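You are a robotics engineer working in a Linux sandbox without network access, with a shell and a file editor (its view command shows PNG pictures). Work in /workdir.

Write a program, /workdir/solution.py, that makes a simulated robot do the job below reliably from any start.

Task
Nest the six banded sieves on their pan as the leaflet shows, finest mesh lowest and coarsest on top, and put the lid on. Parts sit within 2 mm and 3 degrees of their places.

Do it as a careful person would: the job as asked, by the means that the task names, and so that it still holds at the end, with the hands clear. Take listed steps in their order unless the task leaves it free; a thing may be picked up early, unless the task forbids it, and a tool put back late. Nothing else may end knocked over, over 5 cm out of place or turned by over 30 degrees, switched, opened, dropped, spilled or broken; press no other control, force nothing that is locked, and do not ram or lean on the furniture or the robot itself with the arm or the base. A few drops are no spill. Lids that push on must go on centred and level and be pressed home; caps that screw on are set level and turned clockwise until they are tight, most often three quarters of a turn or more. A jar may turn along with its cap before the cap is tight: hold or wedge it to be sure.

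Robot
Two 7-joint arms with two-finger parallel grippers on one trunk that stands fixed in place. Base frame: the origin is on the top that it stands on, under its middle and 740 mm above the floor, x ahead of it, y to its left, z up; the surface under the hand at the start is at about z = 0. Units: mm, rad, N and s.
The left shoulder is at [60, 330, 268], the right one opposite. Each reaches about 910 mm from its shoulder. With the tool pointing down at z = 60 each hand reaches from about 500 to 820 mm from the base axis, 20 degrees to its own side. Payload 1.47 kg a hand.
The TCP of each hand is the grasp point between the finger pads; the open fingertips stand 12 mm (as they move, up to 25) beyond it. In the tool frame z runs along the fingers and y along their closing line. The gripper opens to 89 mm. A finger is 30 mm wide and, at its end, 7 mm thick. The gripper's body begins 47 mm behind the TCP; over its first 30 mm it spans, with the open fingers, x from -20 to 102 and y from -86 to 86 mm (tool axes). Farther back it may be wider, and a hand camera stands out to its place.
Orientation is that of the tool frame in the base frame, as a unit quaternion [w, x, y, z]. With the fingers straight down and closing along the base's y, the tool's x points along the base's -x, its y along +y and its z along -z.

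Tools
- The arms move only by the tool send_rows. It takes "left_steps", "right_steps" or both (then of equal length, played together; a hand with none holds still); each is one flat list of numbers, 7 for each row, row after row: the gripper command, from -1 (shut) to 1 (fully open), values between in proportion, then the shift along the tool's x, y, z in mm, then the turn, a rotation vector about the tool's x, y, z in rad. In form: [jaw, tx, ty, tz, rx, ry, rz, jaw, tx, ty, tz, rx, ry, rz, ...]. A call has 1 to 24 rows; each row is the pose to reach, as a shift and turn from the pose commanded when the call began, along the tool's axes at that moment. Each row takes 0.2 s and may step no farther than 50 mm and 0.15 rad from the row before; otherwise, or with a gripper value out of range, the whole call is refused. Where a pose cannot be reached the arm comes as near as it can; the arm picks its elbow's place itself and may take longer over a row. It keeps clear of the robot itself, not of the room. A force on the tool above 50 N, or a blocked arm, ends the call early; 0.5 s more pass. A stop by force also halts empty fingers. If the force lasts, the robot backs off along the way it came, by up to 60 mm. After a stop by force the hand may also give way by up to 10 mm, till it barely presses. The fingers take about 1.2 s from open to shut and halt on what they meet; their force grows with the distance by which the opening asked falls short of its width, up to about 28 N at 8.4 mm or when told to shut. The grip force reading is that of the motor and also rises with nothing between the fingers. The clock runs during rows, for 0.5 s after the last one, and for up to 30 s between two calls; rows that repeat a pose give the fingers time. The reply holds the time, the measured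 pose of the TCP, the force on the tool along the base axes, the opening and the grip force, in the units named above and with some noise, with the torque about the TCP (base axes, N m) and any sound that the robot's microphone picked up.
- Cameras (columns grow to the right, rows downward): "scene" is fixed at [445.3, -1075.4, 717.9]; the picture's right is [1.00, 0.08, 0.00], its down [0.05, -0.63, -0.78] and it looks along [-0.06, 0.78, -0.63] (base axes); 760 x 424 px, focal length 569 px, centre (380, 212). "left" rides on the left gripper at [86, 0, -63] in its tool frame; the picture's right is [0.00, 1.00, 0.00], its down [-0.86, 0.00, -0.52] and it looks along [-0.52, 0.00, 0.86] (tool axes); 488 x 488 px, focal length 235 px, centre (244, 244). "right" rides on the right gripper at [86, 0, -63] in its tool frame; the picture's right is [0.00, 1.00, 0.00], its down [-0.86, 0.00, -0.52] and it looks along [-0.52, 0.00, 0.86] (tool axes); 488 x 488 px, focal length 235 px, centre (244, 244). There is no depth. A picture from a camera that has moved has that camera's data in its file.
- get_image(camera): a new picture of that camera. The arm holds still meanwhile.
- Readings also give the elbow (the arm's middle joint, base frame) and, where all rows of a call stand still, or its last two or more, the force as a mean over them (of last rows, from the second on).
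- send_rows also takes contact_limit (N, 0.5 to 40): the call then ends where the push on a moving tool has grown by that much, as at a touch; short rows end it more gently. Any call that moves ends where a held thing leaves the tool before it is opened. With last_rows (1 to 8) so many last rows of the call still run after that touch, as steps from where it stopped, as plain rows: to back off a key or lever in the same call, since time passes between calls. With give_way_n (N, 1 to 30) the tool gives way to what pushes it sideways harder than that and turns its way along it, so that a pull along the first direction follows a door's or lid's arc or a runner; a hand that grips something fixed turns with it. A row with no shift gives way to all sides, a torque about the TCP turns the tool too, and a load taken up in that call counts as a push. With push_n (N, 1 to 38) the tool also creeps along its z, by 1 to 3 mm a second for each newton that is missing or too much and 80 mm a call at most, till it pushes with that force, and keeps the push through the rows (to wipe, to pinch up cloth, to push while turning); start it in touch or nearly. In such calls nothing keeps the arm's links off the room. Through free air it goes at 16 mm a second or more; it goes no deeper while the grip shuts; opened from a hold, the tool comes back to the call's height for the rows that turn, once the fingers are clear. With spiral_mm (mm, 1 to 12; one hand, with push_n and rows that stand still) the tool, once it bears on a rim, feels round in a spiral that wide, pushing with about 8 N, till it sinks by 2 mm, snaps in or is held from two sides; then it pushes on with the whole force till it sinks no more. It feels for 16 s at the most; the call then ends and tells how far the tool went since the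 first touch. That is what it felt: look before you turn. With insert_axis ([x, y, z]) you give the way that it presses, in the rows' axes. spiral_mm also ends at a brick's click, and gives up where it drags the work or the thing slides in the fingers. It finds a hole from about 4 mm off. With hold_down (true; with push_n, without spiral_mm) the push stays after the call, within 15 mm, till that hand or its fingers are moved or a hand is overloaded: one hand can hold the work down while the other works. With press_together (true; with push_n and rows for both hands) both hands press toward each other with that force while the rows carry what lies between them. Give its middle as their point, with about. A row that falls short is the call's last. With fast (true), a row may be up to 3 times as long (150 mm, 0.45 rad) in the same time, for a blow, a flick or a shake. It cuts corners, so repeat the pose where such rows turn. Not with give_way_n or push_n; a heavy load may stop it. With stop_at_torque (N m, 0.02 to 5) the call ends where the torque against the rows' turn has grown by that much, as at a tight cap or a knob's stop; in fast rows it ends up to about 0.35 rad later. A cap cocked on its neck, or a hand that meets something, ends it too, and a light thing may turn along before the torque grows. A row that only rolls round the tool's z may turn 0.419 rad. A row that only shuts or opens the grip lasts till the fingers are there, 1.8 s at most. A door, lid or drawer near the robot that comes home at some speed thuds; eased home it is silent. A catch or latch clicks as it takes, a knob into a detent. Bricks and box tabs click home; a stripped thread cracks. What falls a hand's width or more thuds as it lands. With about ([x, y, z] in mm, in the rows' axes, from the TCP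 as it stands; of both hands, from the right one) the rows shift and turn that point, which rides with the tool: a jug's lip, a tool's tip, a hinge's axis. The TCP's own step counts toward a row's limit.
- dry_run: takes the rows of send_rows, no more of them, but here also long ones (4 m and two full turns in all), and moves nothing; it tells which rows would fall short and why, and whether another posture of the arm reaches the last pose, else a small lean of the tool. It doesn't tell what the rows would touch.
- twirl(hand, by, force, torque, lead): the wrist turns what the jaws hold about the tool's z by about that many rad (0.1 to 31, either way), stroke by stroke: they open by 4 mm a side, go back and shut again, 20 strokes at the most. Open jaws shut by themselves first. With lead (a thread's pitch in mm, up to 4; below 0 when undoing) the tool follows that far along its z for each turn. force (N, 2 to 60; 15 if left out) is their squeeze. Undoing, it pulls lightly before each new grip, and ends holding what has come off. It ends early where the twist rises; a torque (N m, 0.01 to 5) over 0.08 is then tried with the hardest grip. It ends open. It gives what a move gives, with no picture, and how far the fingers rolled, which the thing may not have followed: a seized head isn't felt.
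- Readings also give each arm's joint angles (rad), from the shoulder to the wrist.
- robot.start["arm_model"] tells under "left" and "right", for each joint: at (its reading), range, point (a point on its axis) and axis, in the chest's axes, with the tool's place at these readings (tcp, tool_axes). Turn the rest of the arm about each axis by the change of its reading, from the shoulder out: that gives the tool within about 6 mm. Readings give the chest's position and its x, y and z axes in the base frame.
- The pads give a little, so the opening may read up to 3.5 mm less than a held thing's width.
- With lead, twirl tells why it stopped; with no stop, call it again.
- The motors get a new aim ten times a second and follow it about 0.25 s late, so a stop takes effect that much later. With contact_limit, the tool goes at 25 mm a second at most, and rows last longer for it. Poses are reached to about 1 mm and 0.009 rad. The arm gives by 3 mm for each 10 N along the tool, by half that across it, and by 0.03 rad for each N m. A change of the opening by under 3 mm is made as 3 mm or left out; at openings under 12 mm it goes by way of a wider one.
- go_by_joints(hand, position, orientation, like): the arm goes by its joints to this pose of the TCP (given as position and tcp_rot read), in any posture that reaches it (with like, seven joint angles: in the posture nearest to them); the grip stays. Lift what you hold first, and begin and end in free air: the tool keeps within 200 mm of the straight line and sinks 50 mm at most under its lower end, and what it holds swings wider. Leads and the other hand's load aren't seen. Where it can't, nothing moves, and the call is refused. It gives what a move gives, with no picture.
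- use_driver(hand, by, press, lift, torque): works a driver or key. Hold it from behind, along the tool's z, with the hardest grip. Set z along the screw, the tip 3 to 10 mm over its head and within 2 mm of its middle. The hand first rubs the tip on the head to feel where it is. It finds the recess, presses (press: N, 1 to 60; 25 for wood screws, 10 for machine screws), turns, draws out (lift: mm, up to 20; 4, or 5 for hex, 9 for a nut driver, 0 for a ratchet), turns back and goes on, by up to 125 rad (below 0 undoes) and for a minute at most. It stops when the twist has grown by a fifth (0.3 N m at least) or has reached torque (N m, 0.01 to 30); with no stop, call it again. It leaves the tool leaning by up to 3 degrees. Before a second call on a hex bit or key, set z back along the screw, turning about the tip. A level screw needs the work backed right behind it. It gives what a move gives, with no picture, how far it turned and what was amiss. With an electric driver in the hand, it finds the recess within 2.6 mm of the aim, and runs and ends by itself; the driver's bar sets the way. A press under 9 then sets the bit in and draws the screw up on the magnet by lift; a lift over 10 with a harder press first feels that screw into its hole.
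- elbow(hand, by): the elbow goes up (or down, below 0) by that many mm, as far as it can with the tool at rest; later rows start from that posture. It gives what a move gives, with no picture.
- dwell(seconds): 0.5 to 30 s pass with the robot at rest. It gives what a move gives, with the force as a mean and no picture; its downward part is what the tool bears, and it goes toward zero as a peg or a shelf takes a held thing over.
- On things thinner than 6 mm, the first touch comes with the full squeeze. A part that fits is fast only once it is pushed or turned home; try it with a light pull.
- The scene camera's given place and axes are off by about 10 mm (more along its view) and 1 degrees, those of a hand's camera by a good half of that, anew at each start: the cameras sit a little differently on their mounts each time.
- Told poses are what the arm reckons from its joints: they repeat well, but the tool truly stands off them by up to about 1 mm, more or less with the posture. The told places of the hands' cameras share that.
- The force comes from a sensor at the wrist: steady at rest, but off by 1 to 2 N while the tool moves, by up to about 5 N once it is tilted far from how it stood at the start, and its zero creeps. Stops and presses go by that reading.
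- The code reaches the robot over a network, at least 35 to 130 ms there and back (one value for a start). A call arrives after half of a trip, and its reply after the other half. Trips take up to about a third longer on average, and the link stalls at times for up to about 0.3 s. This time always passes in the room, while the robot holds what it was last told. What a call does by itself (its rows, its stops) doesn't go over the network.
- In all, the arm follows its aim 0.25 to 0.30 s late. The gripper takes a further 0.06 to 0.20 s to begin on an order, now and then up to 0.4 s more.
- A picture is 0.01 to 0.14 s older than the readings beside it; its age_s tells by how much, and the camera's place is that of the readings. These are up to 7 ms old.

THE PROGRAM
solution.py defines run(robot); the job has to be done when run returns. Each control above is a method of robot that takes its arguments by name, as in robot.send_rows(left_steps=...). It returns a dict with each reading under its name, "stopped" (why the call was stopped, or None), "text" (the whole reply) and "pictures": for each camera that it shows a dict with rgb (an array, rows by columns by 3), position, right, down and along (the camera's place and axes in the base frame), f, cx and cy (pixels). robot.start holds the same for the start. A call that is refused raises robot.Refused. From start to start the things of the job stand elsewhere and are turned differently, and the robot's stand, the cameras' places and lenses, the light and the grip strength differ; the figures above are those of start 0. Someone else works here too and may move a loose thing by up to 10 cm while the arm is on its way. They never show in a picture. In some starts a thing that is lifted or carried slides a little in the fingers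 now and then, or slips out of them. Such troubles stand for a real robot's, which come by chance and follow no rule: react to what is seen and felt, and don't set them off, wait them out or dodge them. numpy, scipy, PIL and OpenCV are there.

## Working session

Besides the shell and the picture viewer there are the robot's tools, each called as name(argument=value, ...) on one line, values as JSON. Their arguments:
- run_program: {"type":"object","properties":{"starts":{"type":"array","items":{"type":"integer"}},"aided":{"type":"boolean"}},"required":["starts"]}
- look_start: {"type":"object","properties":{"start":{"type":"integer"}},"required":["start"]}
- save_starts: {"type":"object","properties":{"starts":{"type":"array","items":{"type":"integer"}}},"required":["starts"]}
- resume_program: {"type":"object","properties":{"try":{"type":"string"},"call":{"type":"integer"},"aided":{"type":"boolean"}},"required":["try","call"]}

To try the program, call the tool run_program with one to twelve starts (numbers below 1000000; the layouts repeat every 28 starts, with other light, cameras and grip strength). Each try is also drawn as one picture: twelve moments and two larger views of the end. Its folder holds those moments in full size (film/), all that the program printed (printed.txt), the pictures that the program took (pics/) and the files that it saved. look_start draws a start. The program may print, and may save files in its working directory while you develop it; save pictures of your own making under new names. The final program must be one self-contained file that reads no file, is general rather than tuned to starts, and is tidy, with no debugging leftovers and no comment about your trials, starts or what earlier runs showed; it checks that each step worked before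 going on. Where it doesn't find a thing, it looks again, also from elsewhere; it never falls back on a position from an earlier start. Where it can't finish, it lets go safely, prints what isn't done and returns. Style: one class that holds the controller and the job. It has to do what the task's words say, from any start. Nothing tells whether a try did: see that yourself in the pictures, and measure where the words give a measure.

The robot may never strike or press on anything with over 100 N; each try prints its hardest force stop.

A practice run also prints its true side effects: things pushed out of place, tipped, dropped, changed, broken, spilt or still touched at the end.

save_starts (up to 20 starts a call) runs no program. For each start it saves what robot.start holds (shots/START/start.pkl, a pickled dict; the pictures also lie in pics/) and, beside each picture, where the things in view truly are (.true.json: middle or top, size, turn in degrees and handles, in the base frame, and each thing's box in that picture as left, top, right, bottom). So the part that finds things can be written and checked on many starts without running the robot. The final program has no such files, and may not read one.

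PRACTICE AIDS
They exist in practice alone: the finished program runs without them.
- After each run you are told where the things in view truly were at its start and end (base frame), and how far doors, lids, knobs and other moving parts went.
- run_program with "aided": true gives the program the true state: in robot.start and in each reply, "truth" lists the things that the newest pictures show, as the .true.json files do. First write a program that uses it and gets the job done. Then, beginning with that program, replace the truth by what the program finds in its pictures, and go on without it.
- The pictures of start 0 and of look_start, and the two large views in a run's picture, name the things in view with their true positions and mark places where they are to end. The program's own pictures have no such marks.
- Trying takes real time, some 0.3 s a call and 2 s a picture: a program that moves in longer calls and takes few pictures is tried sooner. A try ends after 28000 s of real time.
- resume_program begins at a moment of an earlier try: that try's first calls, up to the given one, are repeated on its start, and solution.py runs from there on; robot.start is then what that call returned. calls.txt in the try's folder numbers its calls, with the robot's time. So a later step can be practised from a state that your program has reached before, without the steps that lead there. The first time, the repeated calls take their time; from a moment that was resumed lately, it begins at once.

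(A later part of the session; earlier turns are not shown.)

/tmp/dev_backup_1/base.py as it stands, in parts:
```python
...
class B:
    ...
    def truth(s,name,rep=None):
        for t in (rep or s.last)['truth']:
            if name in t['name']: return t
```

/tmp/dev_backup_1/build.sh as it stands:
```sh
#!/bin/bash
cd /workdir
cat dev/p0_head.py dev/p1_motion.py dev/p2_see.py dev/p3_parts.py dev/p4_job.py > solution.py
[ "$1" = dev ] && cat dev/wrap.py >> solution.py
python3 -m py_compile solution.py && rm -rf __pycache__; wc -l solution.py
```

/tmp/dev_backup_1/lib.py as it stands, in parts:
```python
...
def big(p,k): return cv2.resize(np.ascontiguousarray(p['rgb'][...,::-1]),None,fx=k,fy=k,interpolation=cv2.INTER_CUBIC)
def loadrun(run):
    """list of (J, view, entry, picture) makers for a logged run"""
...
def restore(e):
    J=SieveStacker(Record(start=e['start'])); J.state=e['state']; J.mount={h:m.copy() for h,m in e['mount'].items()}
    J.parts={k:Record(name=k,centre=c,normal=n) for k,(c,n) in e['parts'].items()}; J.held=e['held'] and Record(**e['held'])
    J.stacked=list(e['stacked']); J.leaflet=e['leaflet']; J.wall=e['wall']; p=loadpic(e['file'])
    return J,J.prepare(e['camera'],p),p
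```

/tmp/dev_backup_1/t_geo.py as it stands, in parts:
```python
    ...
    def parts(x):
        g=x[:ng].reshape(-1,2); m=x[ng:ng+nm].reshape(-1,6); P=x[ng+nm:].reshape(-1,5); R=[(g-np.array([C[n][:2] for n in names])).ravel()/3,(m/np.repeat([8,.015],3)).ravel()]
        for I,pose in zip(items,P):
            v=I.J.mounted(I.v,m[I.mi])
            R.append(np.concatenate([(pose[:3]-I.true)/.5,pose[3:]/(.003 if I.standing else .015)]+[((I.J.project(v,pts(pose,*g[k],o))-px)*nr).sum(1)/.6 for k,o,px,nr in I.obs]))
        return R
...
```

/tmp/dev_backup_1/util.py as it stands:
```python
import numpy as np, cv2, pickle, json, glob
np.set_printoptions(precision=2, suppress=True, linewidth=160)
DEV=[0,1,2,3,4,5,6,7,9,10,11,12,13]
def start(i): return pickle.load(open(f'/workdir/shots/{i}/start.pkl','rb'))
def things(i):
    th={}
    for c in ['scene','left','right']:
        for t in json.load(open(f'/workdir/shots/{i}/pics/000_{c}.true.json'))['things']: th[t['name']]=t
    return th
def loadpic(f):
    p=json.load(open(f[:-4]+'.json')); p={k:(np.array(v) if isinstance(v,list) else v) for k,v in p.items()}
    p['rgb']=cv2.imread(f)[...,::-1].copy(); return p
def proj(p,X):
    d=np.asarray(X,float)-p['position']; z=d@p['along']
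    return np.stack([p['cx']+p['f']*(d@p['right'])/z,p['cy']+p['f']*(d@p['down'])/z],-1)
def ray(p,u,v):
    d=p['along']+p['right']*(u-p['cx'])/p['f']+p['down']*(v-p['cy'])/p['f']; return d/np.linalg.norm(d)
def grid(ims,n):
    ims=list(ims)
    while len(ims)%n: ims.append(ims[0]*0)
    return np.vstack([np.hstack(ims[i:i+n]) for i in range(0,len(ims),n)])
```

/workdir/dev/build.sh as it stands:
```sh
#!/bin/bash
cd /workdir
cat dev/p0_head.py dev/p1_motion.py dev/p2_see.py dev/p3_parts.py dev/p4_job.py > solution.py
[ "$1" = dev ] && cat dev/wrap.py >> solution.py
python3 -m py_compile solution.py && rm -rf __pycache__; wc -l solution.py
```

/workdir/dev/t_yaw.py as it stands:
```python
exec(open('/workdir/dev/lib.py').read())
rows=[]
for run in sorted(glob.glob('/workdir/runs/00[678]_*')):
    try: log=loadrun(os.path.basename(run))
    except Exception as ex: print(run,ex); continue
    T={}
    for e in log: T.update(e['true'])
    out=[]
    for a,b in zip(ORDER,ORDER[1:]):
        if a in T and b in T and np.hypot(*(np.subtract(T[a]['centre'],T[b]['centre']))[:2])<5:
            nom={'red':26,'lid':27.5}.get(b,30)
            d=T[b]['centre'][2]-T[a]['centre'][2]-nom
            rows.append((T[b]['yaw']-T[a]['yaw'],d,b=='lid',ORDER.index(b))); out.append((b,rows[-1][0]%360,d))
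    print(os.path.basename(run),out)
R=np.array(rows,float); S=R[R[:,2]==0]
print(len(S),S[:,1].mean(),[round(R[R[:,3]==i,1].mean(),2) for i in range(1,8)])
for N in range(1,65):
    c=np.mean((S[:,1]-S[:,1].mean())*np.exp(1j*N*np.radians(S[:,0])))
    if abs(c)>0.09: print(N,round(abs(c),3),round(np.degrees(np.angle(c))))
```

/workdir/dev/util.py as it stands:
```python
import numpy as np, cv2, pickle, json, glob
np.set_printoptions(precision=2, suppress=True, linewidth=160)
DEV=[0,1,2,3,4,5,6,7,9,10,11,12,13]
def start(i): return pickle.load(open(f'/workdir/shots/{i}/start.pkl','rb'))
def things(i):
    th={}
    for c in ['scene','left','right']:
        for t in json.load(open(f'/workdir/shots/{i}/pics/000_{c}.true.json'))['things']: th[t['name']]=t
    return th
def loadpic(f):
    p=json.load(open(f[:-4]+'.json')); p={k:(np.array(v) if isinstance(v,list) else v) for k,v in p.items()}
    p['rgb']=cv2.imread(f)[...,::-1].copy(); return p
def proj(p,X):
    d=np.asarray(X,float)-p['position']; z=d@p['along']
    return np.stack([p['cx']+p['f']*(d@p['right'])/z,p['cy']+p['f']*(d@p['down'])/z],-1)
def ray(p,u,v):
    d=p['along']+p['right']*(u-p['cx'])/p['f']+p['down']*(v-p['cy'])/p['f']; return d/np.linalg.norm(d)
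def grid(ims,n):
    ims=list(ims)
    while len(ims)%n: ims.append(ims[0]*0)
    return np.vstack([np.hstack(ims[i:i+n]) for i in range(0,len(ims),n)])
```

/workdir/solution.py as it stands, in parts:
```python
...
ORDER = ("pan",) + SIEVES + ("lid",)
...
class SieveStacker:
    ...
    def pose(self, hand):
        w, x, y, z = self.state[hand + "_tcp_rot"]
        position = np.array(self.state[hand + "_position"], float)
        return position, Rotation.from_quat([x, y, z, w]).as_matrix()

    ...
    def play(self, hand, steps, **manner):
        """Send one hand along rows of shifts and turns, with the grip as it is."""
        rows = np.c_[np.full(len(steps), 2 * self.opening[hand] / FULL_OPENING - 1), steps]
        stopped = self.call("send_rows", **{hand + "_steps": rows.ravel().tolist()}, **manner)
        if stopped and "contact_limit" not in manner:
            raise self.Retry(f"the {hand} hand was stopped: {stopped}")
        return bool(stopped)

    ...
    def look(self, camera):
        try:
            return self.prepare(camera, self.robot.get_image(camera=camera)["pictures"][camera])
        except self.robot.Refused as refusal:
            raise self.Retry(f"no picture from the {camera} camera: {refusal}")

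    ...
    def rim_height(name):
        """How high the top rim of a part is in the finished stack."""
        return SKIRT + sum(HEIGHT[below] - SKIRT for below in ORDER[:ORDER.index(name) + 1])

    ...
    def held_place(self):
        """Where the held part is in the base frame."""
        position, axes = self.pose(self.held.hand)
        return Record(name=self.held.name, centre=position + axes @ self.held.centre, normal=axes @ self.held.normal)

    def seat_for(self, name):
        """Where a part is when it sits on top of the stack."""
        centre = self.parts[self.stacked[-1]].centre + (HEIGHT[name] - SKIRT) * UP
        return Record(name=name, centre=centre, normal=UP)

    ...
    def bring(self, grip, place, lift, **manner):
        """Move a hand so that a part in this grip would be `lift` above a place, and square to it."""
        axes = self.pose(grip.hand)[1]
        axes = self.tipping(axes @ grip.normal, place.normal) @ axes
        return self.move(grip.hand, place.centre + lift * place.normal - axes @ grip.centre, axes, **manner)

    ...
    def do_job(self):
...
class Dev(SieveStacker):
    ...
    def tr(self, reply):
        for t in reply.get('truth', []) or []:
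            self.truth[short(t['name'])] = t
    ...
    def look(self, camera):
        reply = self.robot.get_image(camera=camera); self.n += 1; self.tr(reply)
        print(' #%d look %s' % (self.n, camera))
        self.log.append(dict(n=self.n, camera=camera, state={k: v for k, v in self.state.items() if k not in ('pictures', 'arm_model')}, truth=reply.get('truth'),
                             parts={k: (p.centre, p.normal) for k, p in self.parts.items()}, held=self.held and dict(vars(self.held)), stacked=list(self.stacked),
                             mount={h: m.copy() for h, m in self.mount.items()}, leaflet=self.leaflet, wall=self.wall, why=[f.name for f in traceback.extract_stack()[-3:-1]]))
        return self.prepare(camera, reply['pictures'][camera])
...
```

```bash
cd /workdir; for s in 1 6 41; do echo == $s; grep -B9 -A14 "slipped out" runs/008_start$s/printed.txt | cut -c1-210; done
```

```text
== 1
 #157 t219.0 go_b r p[357.1, -667.2, 109.1] q[-0.002, 0.906, -0.423, -0.001] F[0.2, -0.6, -0.4] o42.0 J[-0.84  0.11 -0.01  2.28  0.01  0.75  0.02] JERR 0.01  
 #158 look right
    note lid c[ 357.71 -665.86   11.58] tilt[-0.03  1.09] seen 1.00 found 1.00 TRUE [358.0, -666.0, 17.0] tilt 0 err [-0.29  0.27  1.08]
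 #159 t220.3 send r p[358.1, -664.5, 74.7] q[0.01, 0.906, -0.423, 0.006] F[0.1, -0.3, 0.2] o42.0 J[-0.82  0.17 -0.02  2.33 -0.02  0.62  0.05]  
 #160 look right
    note lid c[ 357.83 -665.62   11.67] tilt[0.   1.09] seen 0.81 found 1.00 TRUE [358.0, -666.0, 17.0] tilt 0 err [-0.17  0.5   1.16]
 #161 t223.0 send r p[357.7, -664.6, 40.3] q[0.01, 0.906, -0.423, 0.006] F[0.2, -0.2, 0.2] o42.0 J[-0.82  0.25 -0.02  2.35 -0.02  0.53  0.05]  
 #162 t224.6 send r p[357.7, -664.6, 40.1] q[0.01, 0.906, -0.423, 0.006] F[0.3, -0.1, 0.4] o21.6 J[-0.82  0.25 -0.02  2.35 -0.02  0.53  0.05]  
 #163 t226.1 send r p[358.0, -663.4, 110.4] q[0.01, 0.906, -0.423, 0.006] F[0.5, -0.1, 0.1] o0.0 J[-0.81  0.09 -0.03  2.31 -0.02  0.72  0.05] stopped in row 6 (right hand): the held thing left the tool; 
Trying again: the lid part slipped out of the fingers.
 #164 t227.6 send r p[358.1, -663.4, 110.4] q[0.01, 0.906, -0.423, 0.006] F[0.5, -0.1, 0.1] o24.1 J[-0.81  0.09 -0.03  2.31 -0.02  0.72  0.05]  
 #165 t230.6 go_b r p[279.3, -534.4, 330.3] q[-0.001, -0.196, 0.981, 0.0] F[0.4, 0.2, -0.1] o24.1 J[-0.76 -0.61  0.01  2.29  0.    1.46  2.  ] JERR 0.01  
 #166 look right
    note lid c[ 358.26 -665.23   10.  ] tilt[0. 0.] seen 1.00 found 1.00 TRUE [361.0, -665.0, 17.0] tilt 0 err [-2.74 -0.23 -0.5 ]
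PLAN lid ('right', array([ 0.,  0., 29.]), np.float64(1.4), np.float64(1.4), 70) 0.1s
 #167 t233.8 send r p[279.3, -534.5, 329.9] q[-0.002, -0.196, 0.981, -0.001] F[0.2, 0.0, 0.0] o42.0 J[-0.76 -0.61  0.01  2.29  0.    1.46  2.  ]  
 #168 t236.8 go_b r p[358.0, -664.9, 108.6] q[0.0, 0.907, -0.422, -0.001] F[0.2, 0.5, 0.1] o42.0 J[-0.79  0.11 -0.05  2.29  0.01  0.75  0.02] JERR 0.05  
 #169 look right
    note lid c[ 361.12 -664.51   11.67] tilt[-0.12  1.1 ] seen 1.00 found 1.00 TRUE [361.0, -665.0, 17.0] tilt 0 err [0.1  0.62 1.16]
 #170 t238.1 send r p[361.5, -663.7, 75.7] q[0.009, 0.906, -0.423, 0.007] F[0.1, 0.1, 0.3] o42.0 J[-0.78  0.17 -0.05  2.33 -0.    0.62  0.04]  
 #171 look right
    note lid c[ 360.95 -664.52   11.61] tilt[-0.19  1.16] seen 0.80 found 1.00 TRUE [361.0, -665.0, 17.0] tilt 0 err [-0.07  0.61  1.11]
 #172 t240.8 send r p[360.5, -663.9, 39.9] q[0.009, 0.906, -0.423, 0.006] F[0.3, 0.0, 0.1] o42.0 J[-0.84  0.26  0.    2.34 -0.02  0.53  0.06]  
 #173 t242.4 send r p[360.4, -663.6, 40.2] q[0.008, 0.907, -0.422, 0.006] F[0.7, -0.2, 0.4] o21.6 J[-0.84  0.26  0.    2.34 -0.02  0.53  0.05]  
== 6
 #163 t234.3 go_b r p[414.2, -504.8, 108.5] q[-0.001, 0.966, -0.258, -0.001] F[0.3, 0.0, 0.6] o42.0 J[-0.4  -0.05 -0.06  2.48 -0.    0.72  0.06] JERR 0.06  
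 #164 look right
    note lid c[ 414.98 -504.81   11.1 ] tilt[-0.3   0.22] seen 1.00 found 1.00 TRUE [415.0, -505.0, 17.0] tilt 0 err [-0.05  0.21  0.6 ]
 #165 t235.7 send r p[415.4, -504.6, 74.7] q[0.002, 0.966, -0.257, 0.004] F[-0.1, 0.1, 0.7] o42.0 J[-0.4   0.03 -0.06  2.52 -0.    0.59  0.07]  
 #166 look right
    note lid c[ 414.75 -504.89   11.24] tilt[-0.15  0.42] seen 0.78 found 1.00 TRUE [415.0, -505.0, 17.0] tilt 0 err [-0.27  0.16  0.74]
 #167 t238.4 send r p[414.6, -504.7, 39.9] q[0.002, 0.966, -0.257, 0.004] F[-0.1, 0.2, 0.6] o42.0 J[-0.4   0.12 -0.06  2.53  0.01  0.48  0.06]  
 #168 t240.0 send r p[414.6, -504.8, 40.0] q[0.002, 0.966, -0.257, 0.004] F[0.1, -0.1, 0.6] o22.0 J[-0.4   0.12 -0.06  2.53  0.01  0.48  0.06]  
 #169 t241.6 send r p[414.7, -504.2, 109.9] q[0.003, 0.966, -0.257, 0.002] F[-0.1, 0.3, 0.7] o0.0 J[-0.39 -0.06 -0.06  2.49 -0.02  0.71  0.08] stopped in row 6 (right hand): the held thing left the tool; 
Trying again: the lid part slipped out of the fingers.
 #170 t243.0 send r p[414.7, -504.0, 109.7] q[0.003, 0.966, -0.257, 0.002] F[-0.2, 0.3, 0.5] o24.0 J[-0.39 -0.06 -0.06  2.49 -0.02  0.71  0.08]  
 #171 t244.8 go_b r p[479.9, -329.7, 330.0] q[-0.002, 1.0, -0.002, 0.001] F[-0.1, 0.1, 0.4] o24.0 J[-0.01 -0.2   0.01  1.96  0.01  1.38  0.  ] JERR 0.01  
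 #172 look right
 #173 t249.1 go_b r p[286.0, -684.6, 329.7] q[-0.001, -0.536, 0.844, 0.0] F[-0.3, 0.1, 0.4] o24.0 J[-0.97 -0.2  -0.03  1.96 -0.01  1.38  1.01] JERR 0.03  
 #174 look right
    note lid c[ 408.37 -498.79   10.  ] tilt[0. 0.] seen 0.61 found 1.00 TRUE [410.0, -502.0, 17.0] tilt 0 err [-1.63  3.21 -0.5 ]
PLAN lid ('right', array([ 0.,  0., 29.]), np.float64(1.4), np.float64(1.4), 70) 0.1s
 #175 t251.1 send r p[286.6, -683.1, 330.1] q[0.001, -0.54, 0.842, -0.001] F[0.0, 0.1, 0.4] o42.0 J[-0.96 -0.2  -0.03  1.96 -0.01  1.38  1.  ]  
 #176 t253.1 go_b r p[408.3, -498.2, 108.5] q[-0.001, 0.967, -0.256, 0.0] F[-0.1, 0.2, 0.7] o42.0 J[-0.47 -0.08  0.02  2.51  0.    0.71  0.07] JERR 0.02  
 #177 look right
    note lid c[ 409.92 -501.61   11.42] tilt[-0.31  0.15] seen 1.00 found 1.00 TRUE [410.0, -502.0, 17.0] tilt 0 err [-0.12  0.4   0.92]
 #178 t254.4 send r p[409.1, -501.5, 74.4] q[0.002, 0.966, -0.257, 0.005] F[-0.1, 0.3, 0.6] o42.0 J[-0.47  0.01  0.02  2.54 -0.    0.59  0.07]  
 #179 look right
    note lid c[ 409.81 -501.2    11.06] tilt[-0.12  0.42] seen 0.78 found 0.97 TRUE [410.0, -502.0, 17.0] tilt 0 err [-0.2   0.85  0.56]
== 41
Trying again: the stack isn't where it was.
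 #190 t278.9 go_b r p[350.5, -255.8, 330.0] q[0.003, 0.93, -0.366, 0.0] F[-0.1, 0.1, -0.2] o21.6 J[ 0.26 -0.61 -0.    2.29 -0.01  1.46  1.  ] JERR 0.01  
 #191 look right
 #192 t281.6 go_b r p[279.0, -125.5, 329.7] q[0.0, 0.931, 0.366, -0.001] F[-0.2, 0.1, -0.7] o21.6 J[ 0.74 -0.61  0.01  2.29  0.01  1.46 -0.01] JERR 0.01  
 #193 look right
 #194 t285.1 go_b r p[357.8, -367.5, 329.6] q[0.001, 0.952, -0.306, -0.001] F[-0.2, 0.3, -0.6] o21.6 J[-0.13 -0.61  0.01  2.29  0.    1.46  0.49] JERR 0.00  
 #195 t287.0 go_b r p[221.7, -582.7, 329.7] q[0.0, -0.54, 0.842, 0.0] F[-0.3, 0.7, -0.6] o21.6 J[-0.98 -0.61 -0.01  2.29 -0.01  1.46  1.  ] JERR 0.02  
 #196 look right
 #197 t289.2 go_b r p[382.2, -427.0, 335.8] q[0.005, 0.945, -0.326, -0.001] F[-0.2, 0.9, 0.9] o0.0 J[-0.26 -0.48 -0.02  2.19 -0.02  1.44  0.39] JERR 0.05 stopped (right hand): the held thing left the tool; the 
Trying again: the lid part slipped out of the fingers.
 #198 t290.9 send r p[382.0, -427.5, 335.7] q[0.005, 0.945, -0.327, -0.001] F[-0.3, 0.5, 0.9] o24.1 J[-0.26 -0.48 -0.02  2.19 -0.02  1.44  0.39]  
 #199 t293.0 go_b r p[480.1, -331.1, 330.1] q[-0.001, 1.0, -0.002, -0.001] F[-0.2, 0.6, 0.4] o24.1 J[-0.07 -0.2   0.06  1.96  0.01  1.38 -0.01] JERR 0.07  
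 #200 look right
    note lid c[ 394.44 -432.9    10.  ] tilt[0. 0.] seen 1.00 found 1.00 TRUE [397.0, -433.0, 17.0] tilt 0 err [-2.56  0.1  -0.5 ]
 #201 t296.8 go_b r p[279.6, -535.0, 330.5] q[-0.001, 0.992, 0.123, -0.002] F[0.0, 0.6, 0.5] o24.1 J[-0.75 -0.61  0.    2.29 -0.    1.46 -1.  ] JERR 0.00  
 #202 look right
 #203 t300.5 go_b r p[357.4, -368.3, 330.2] q[0.001, 0.983, 0.184, 0.001] F[-0.3, 0.6, 0.4] o24.1 J[-0.11 -0.61 -0.01  2.29 -0.01  1.46 -0.49] JERR 0.01  
 #204 t302.0 go_b r p[322.8, -186.5, 330.2] q[0.001, 0.969, 0.249, 0.0] F[-0.5, 0.7, 0.6] o24.1 J[ 0.48 -0.61  0.01  2.29  0.01  1.46 -0.01] JERR 0.02  
 #205 look right
    note black c[ 272.94 -250.24  210.  ] tilt[0. 0.] seen 0.66 found 1.00 TRUE [275.0, -249.0, 193.0] tilt 1 err [-2.06 -1.24 -2.  ]
PLAN lid ('right', array([ 0.,  0., 29.]), np.float64(1.4), np.float64(1.4), 70) 0.1s
 #206 t304.4 send r p[322.9, -187.3, 329.7] q[0.0, 0.969, 0.249, -0.001] F[-0.3, 0.8, 0.5] o42.0 J[ 0.48 -0.61  0.01  2.29  0.01  1.46 -0.01]  
 #207 t306.9 go_b r p[395.0, -433.0, 109.1] q[0.002, 0.985, -0.171, 0.0] F[-0.5, 0.6, 0.3] o42.0 J[-0.28 -0.2  -0.01  2.63 -0.01  0.71  0.05] JERR 0.02  
 #208 look right
```

```bash
cd /workdir/dev; sed -i 's/R=np.array(rows,float); S=/R=np.array(rows,float); R=R[R[:,1]<5]; S=/' t_yaw.py; cat >> t_yaw.py <<'E'
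for N in (16,):
    ph=S[:,0]%(360/N)
    for lo in np.arange(0,22.5,1.5):
        m=(ph>=lo)&(ph<lo+1.5); print(lo,S[m,1].astype(int).tolist())
    L=R[R[:,2]==1]; print(sorted(zip((L[:,0]%22.5).tolist(),L[:,1].tolist())))
E
python3 t_yaw.py | grep -v start
```

```text
96 0.3645833333333333 [np.float64(0.29), np.float64(0.29), np.float64(0.18), np.float64(0.33), np.float64(0.33), np.float64(0.8), np.float64(-0.03)]
16 0.318 179
32 0.163 -151
38 0.114 49
64 0.131 -140
0.0 [0, 0, 0, 0, 0, 0, 0, 0, 0, 0, 0, 0, 0, 0, 0, 0, 0, 0, 0, 0, 1, 0, 0, 0, 0, 0, 0, 0, 0]
1.5 [0, 0, 0, 0, 0, 0, 0, 1, 0, 0, 0, 0, 0, 0]
3.0 [0, 0, 0]
4.5 [1, 0, 1, 1, 1, 0]
6.0 [1, 1, 0, 1]
7.5 [1, 1, 1, 1]
9.0 [1, 1, 1, 1, 2, 1, 1]
10.5 [1, 1, 1]
12.0 [2]
13.5 [1, 1, 1, 1]
15.0 [2]
16.5 []
18.0 [1, 0, 1, 0]
19.5 [1, 0, 0, 0, 0]
21.0 [0, 0, 0, 0, 0, 0, 0, 0, 0, 0, 0]
[(0.0, -0.5), (3.5, -0.5), (4.0, -0.5), (5.5, 0.5), (6.5, -0.5), (7.0, -0.5), (7.5, 0.5), (7.5, 0.5), (10.5, 0.5), (12.5, 0.5), (17.5, -0.5), (20.0, -0.5), (21.5, -0.5), (21.5, 0.5), (22.0, 0.5)]
```

```bash
cd /workdir/dev; cat > t_poly.py <<'E'
exec(open('/workdir/dev/lib.py').read())
log=loadrun('008_start28')
tiles=[]
for e in log:
    if e['why'][-1]=='look_at' and e['why'][0]=='pick': tiles.append(e)
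ims=[]
for e in tiles[1::2][:7]+[x for x in log if x['why'][-1]=='put_on_stack'][:1]:
    J,v,p=restore(e); ims.append(big(p,1.5)[60:640,80:660])
cv2.imwrite('/workdir/m1.png',np.vstack([np.hstack(ims[:4]),np.hstack(ims[4:8])]))
E
python3 t_poly.py
```

```text
(no output)
```

View /workdir/m1.png

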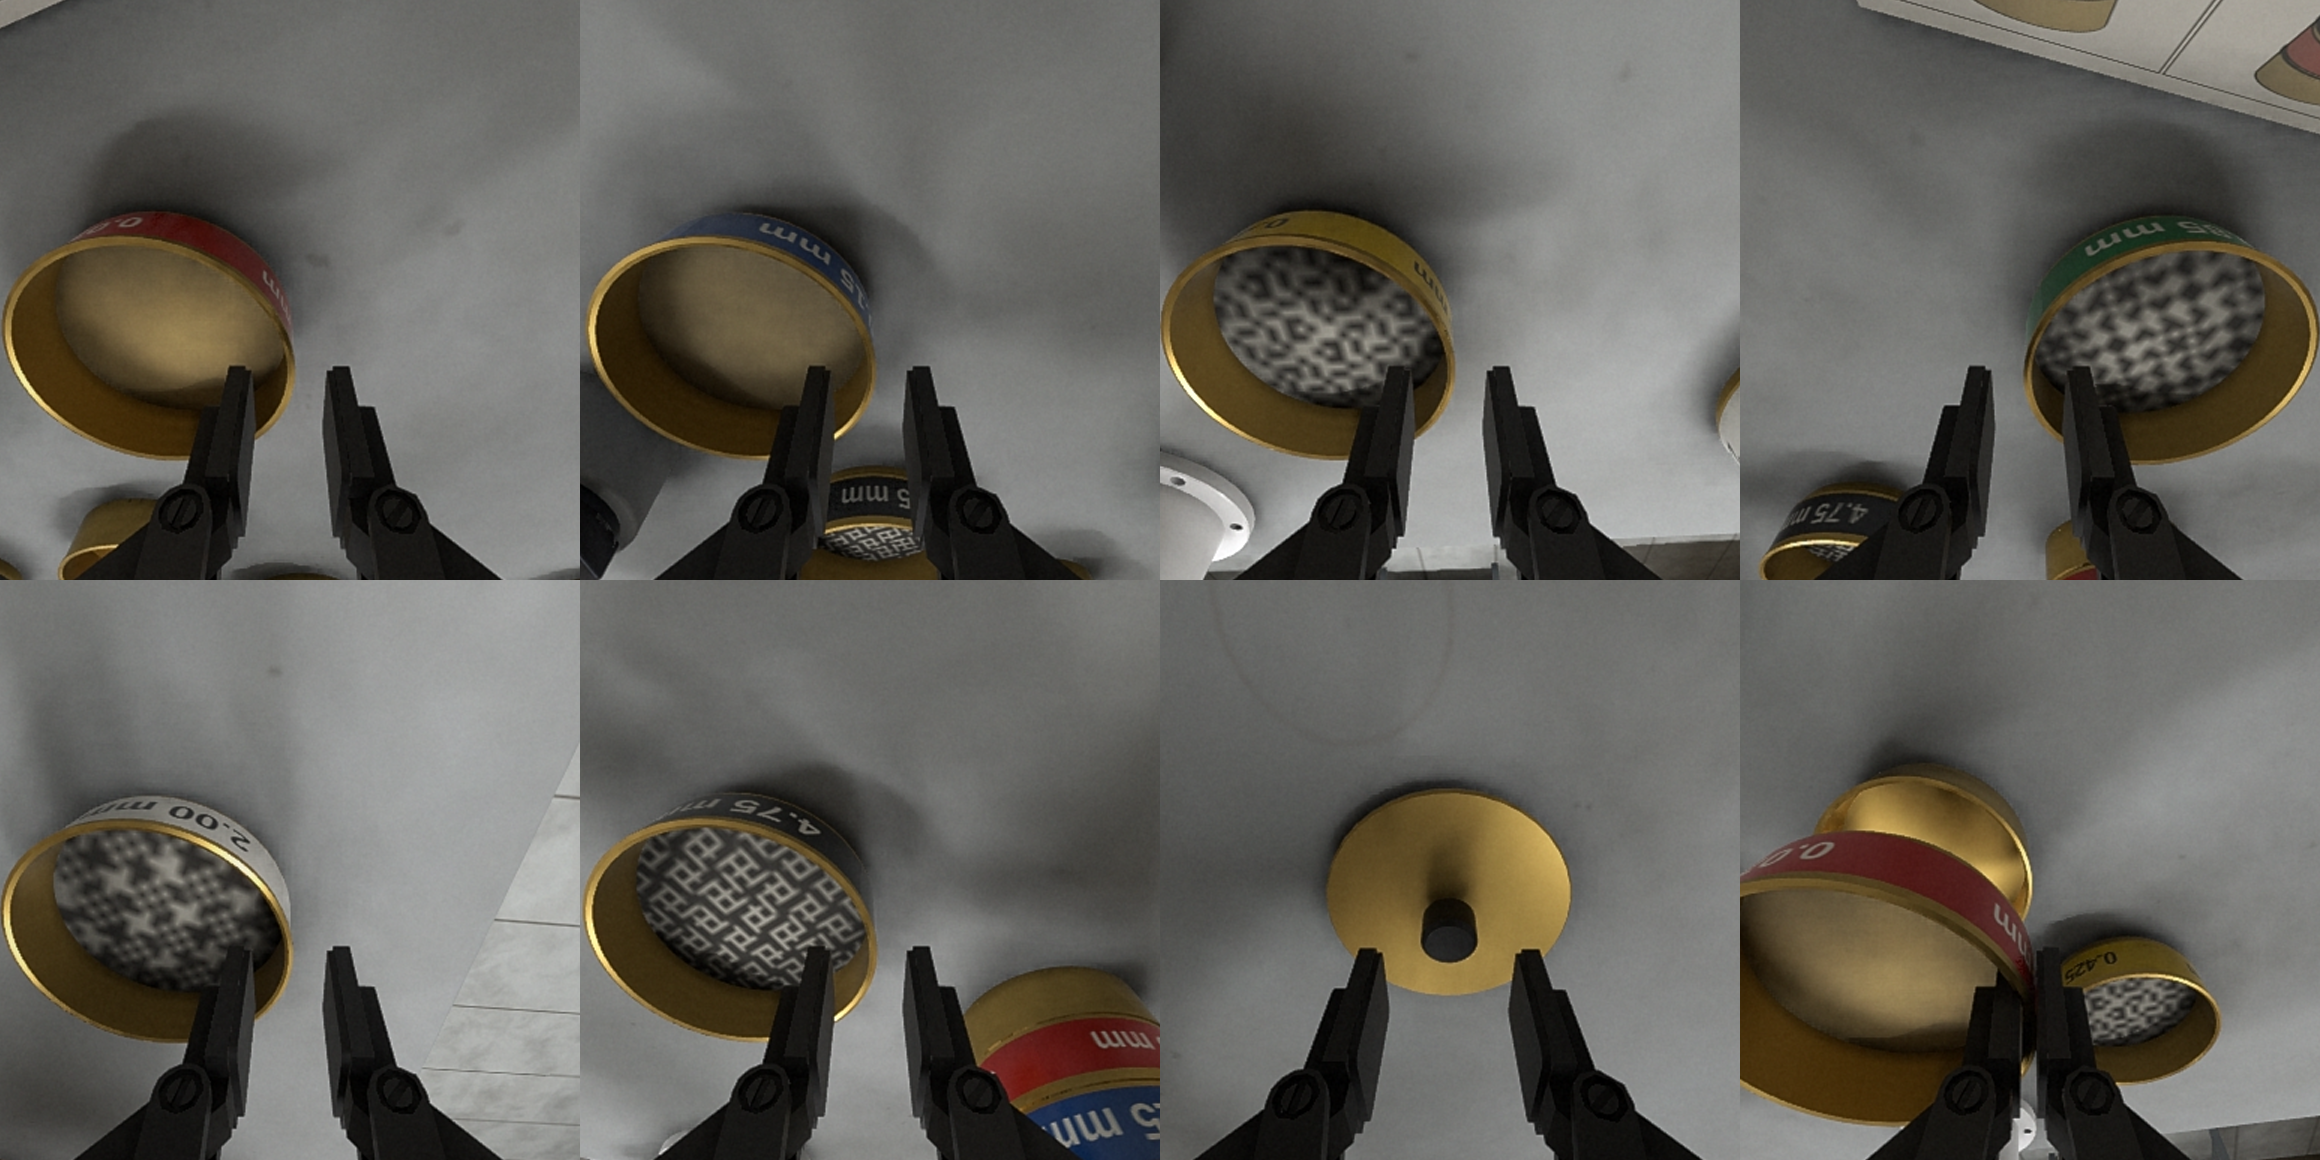

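```bash
cd /workdir/dev; cat > x_twist.py <<'E'

class X(Dev):
    def lower_into(self, seat):
        hand, name = self.held.hand, self.held.name
        f = {'red': 0, 'blue': 1, 'yellow': 2, 'green': 3}[name]
        f = (2, 4, 7)[(f + int(abs(self.robot.start['left_position'][0]) * 10)) % 3]
        self.bring(self.held, seat, 11, step=4)
        self.bring(self.held, seat, -5, step=2, contact_limit=3)
        def report(tag):
            self.look('scene'); s = self.state; p = self.held_place(); names = ORDER[:ORDER.index(name) + 1]
            tq = np.array(s[hand + '_torque']) + np.cross(self.pose(hand)[0] - p.centre, s[hand + '_contact_force']) / 1000
            print('TWIST', name, f, tag, p.centre - seat.centre, 'Fz', s[hand + '_contact_force'][2], 'Tz %.3f' % tq[2], 'pan', self.truth['pan']['centre'][:2], self.truth['pan']['yaw'],
                  [(self.truth[b]['centre'][2], (self.truth[b]['yaw'] - self.truth[a]['yaw'] + 11.25) % 22.5 - 11.25) for a, b in zip(names, names[1:])])
        report('touch')
        for i in range(9):
            self.play(hand, np.outer([0, 0, 0][:3 * (i == 0)] + [.33, .67, 1, 1], [0, 0, 0, 0, 0, .08 if i < 7 else -.08]), push_n=f, about=self.held.centre.tolist()); report(i)
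    def sits(self, part):
        seat = self.seat_for(part.name); below = self.parts[self.stacked[-1]]
        if np.linalg.norm(part.centre - seat.centre) > 10: return False
        print('RESULT', part.name, 'miss', part.centre - seat.centre, 'abs %.2f' % (part.centre[2] - self.rim_height(part.name)), 'tilt', np.degrees(part.normal[:2]), 'below', np.degrees(below.normal[:2]), self.truth[part.name]['centre'])
        return True
    def step(self):
        return len(self.stacked) == 4 or super().step()
def run(robot):
    job = X(robot); job.tr(robot.start)
    try: job.do_job()
    finally:
        pickle.dump(dict(log=job.log, start={k: v for k, v in robot.start.items() if k != 'pictures'}), open('log.pkl', 'wb'))
        print('.\n' * 900)
E
./build.sh dev; cat x_twist.py >> ../solution.py; python3 -m py_compile ../solution.py
```

```text
1113 solution.py
```

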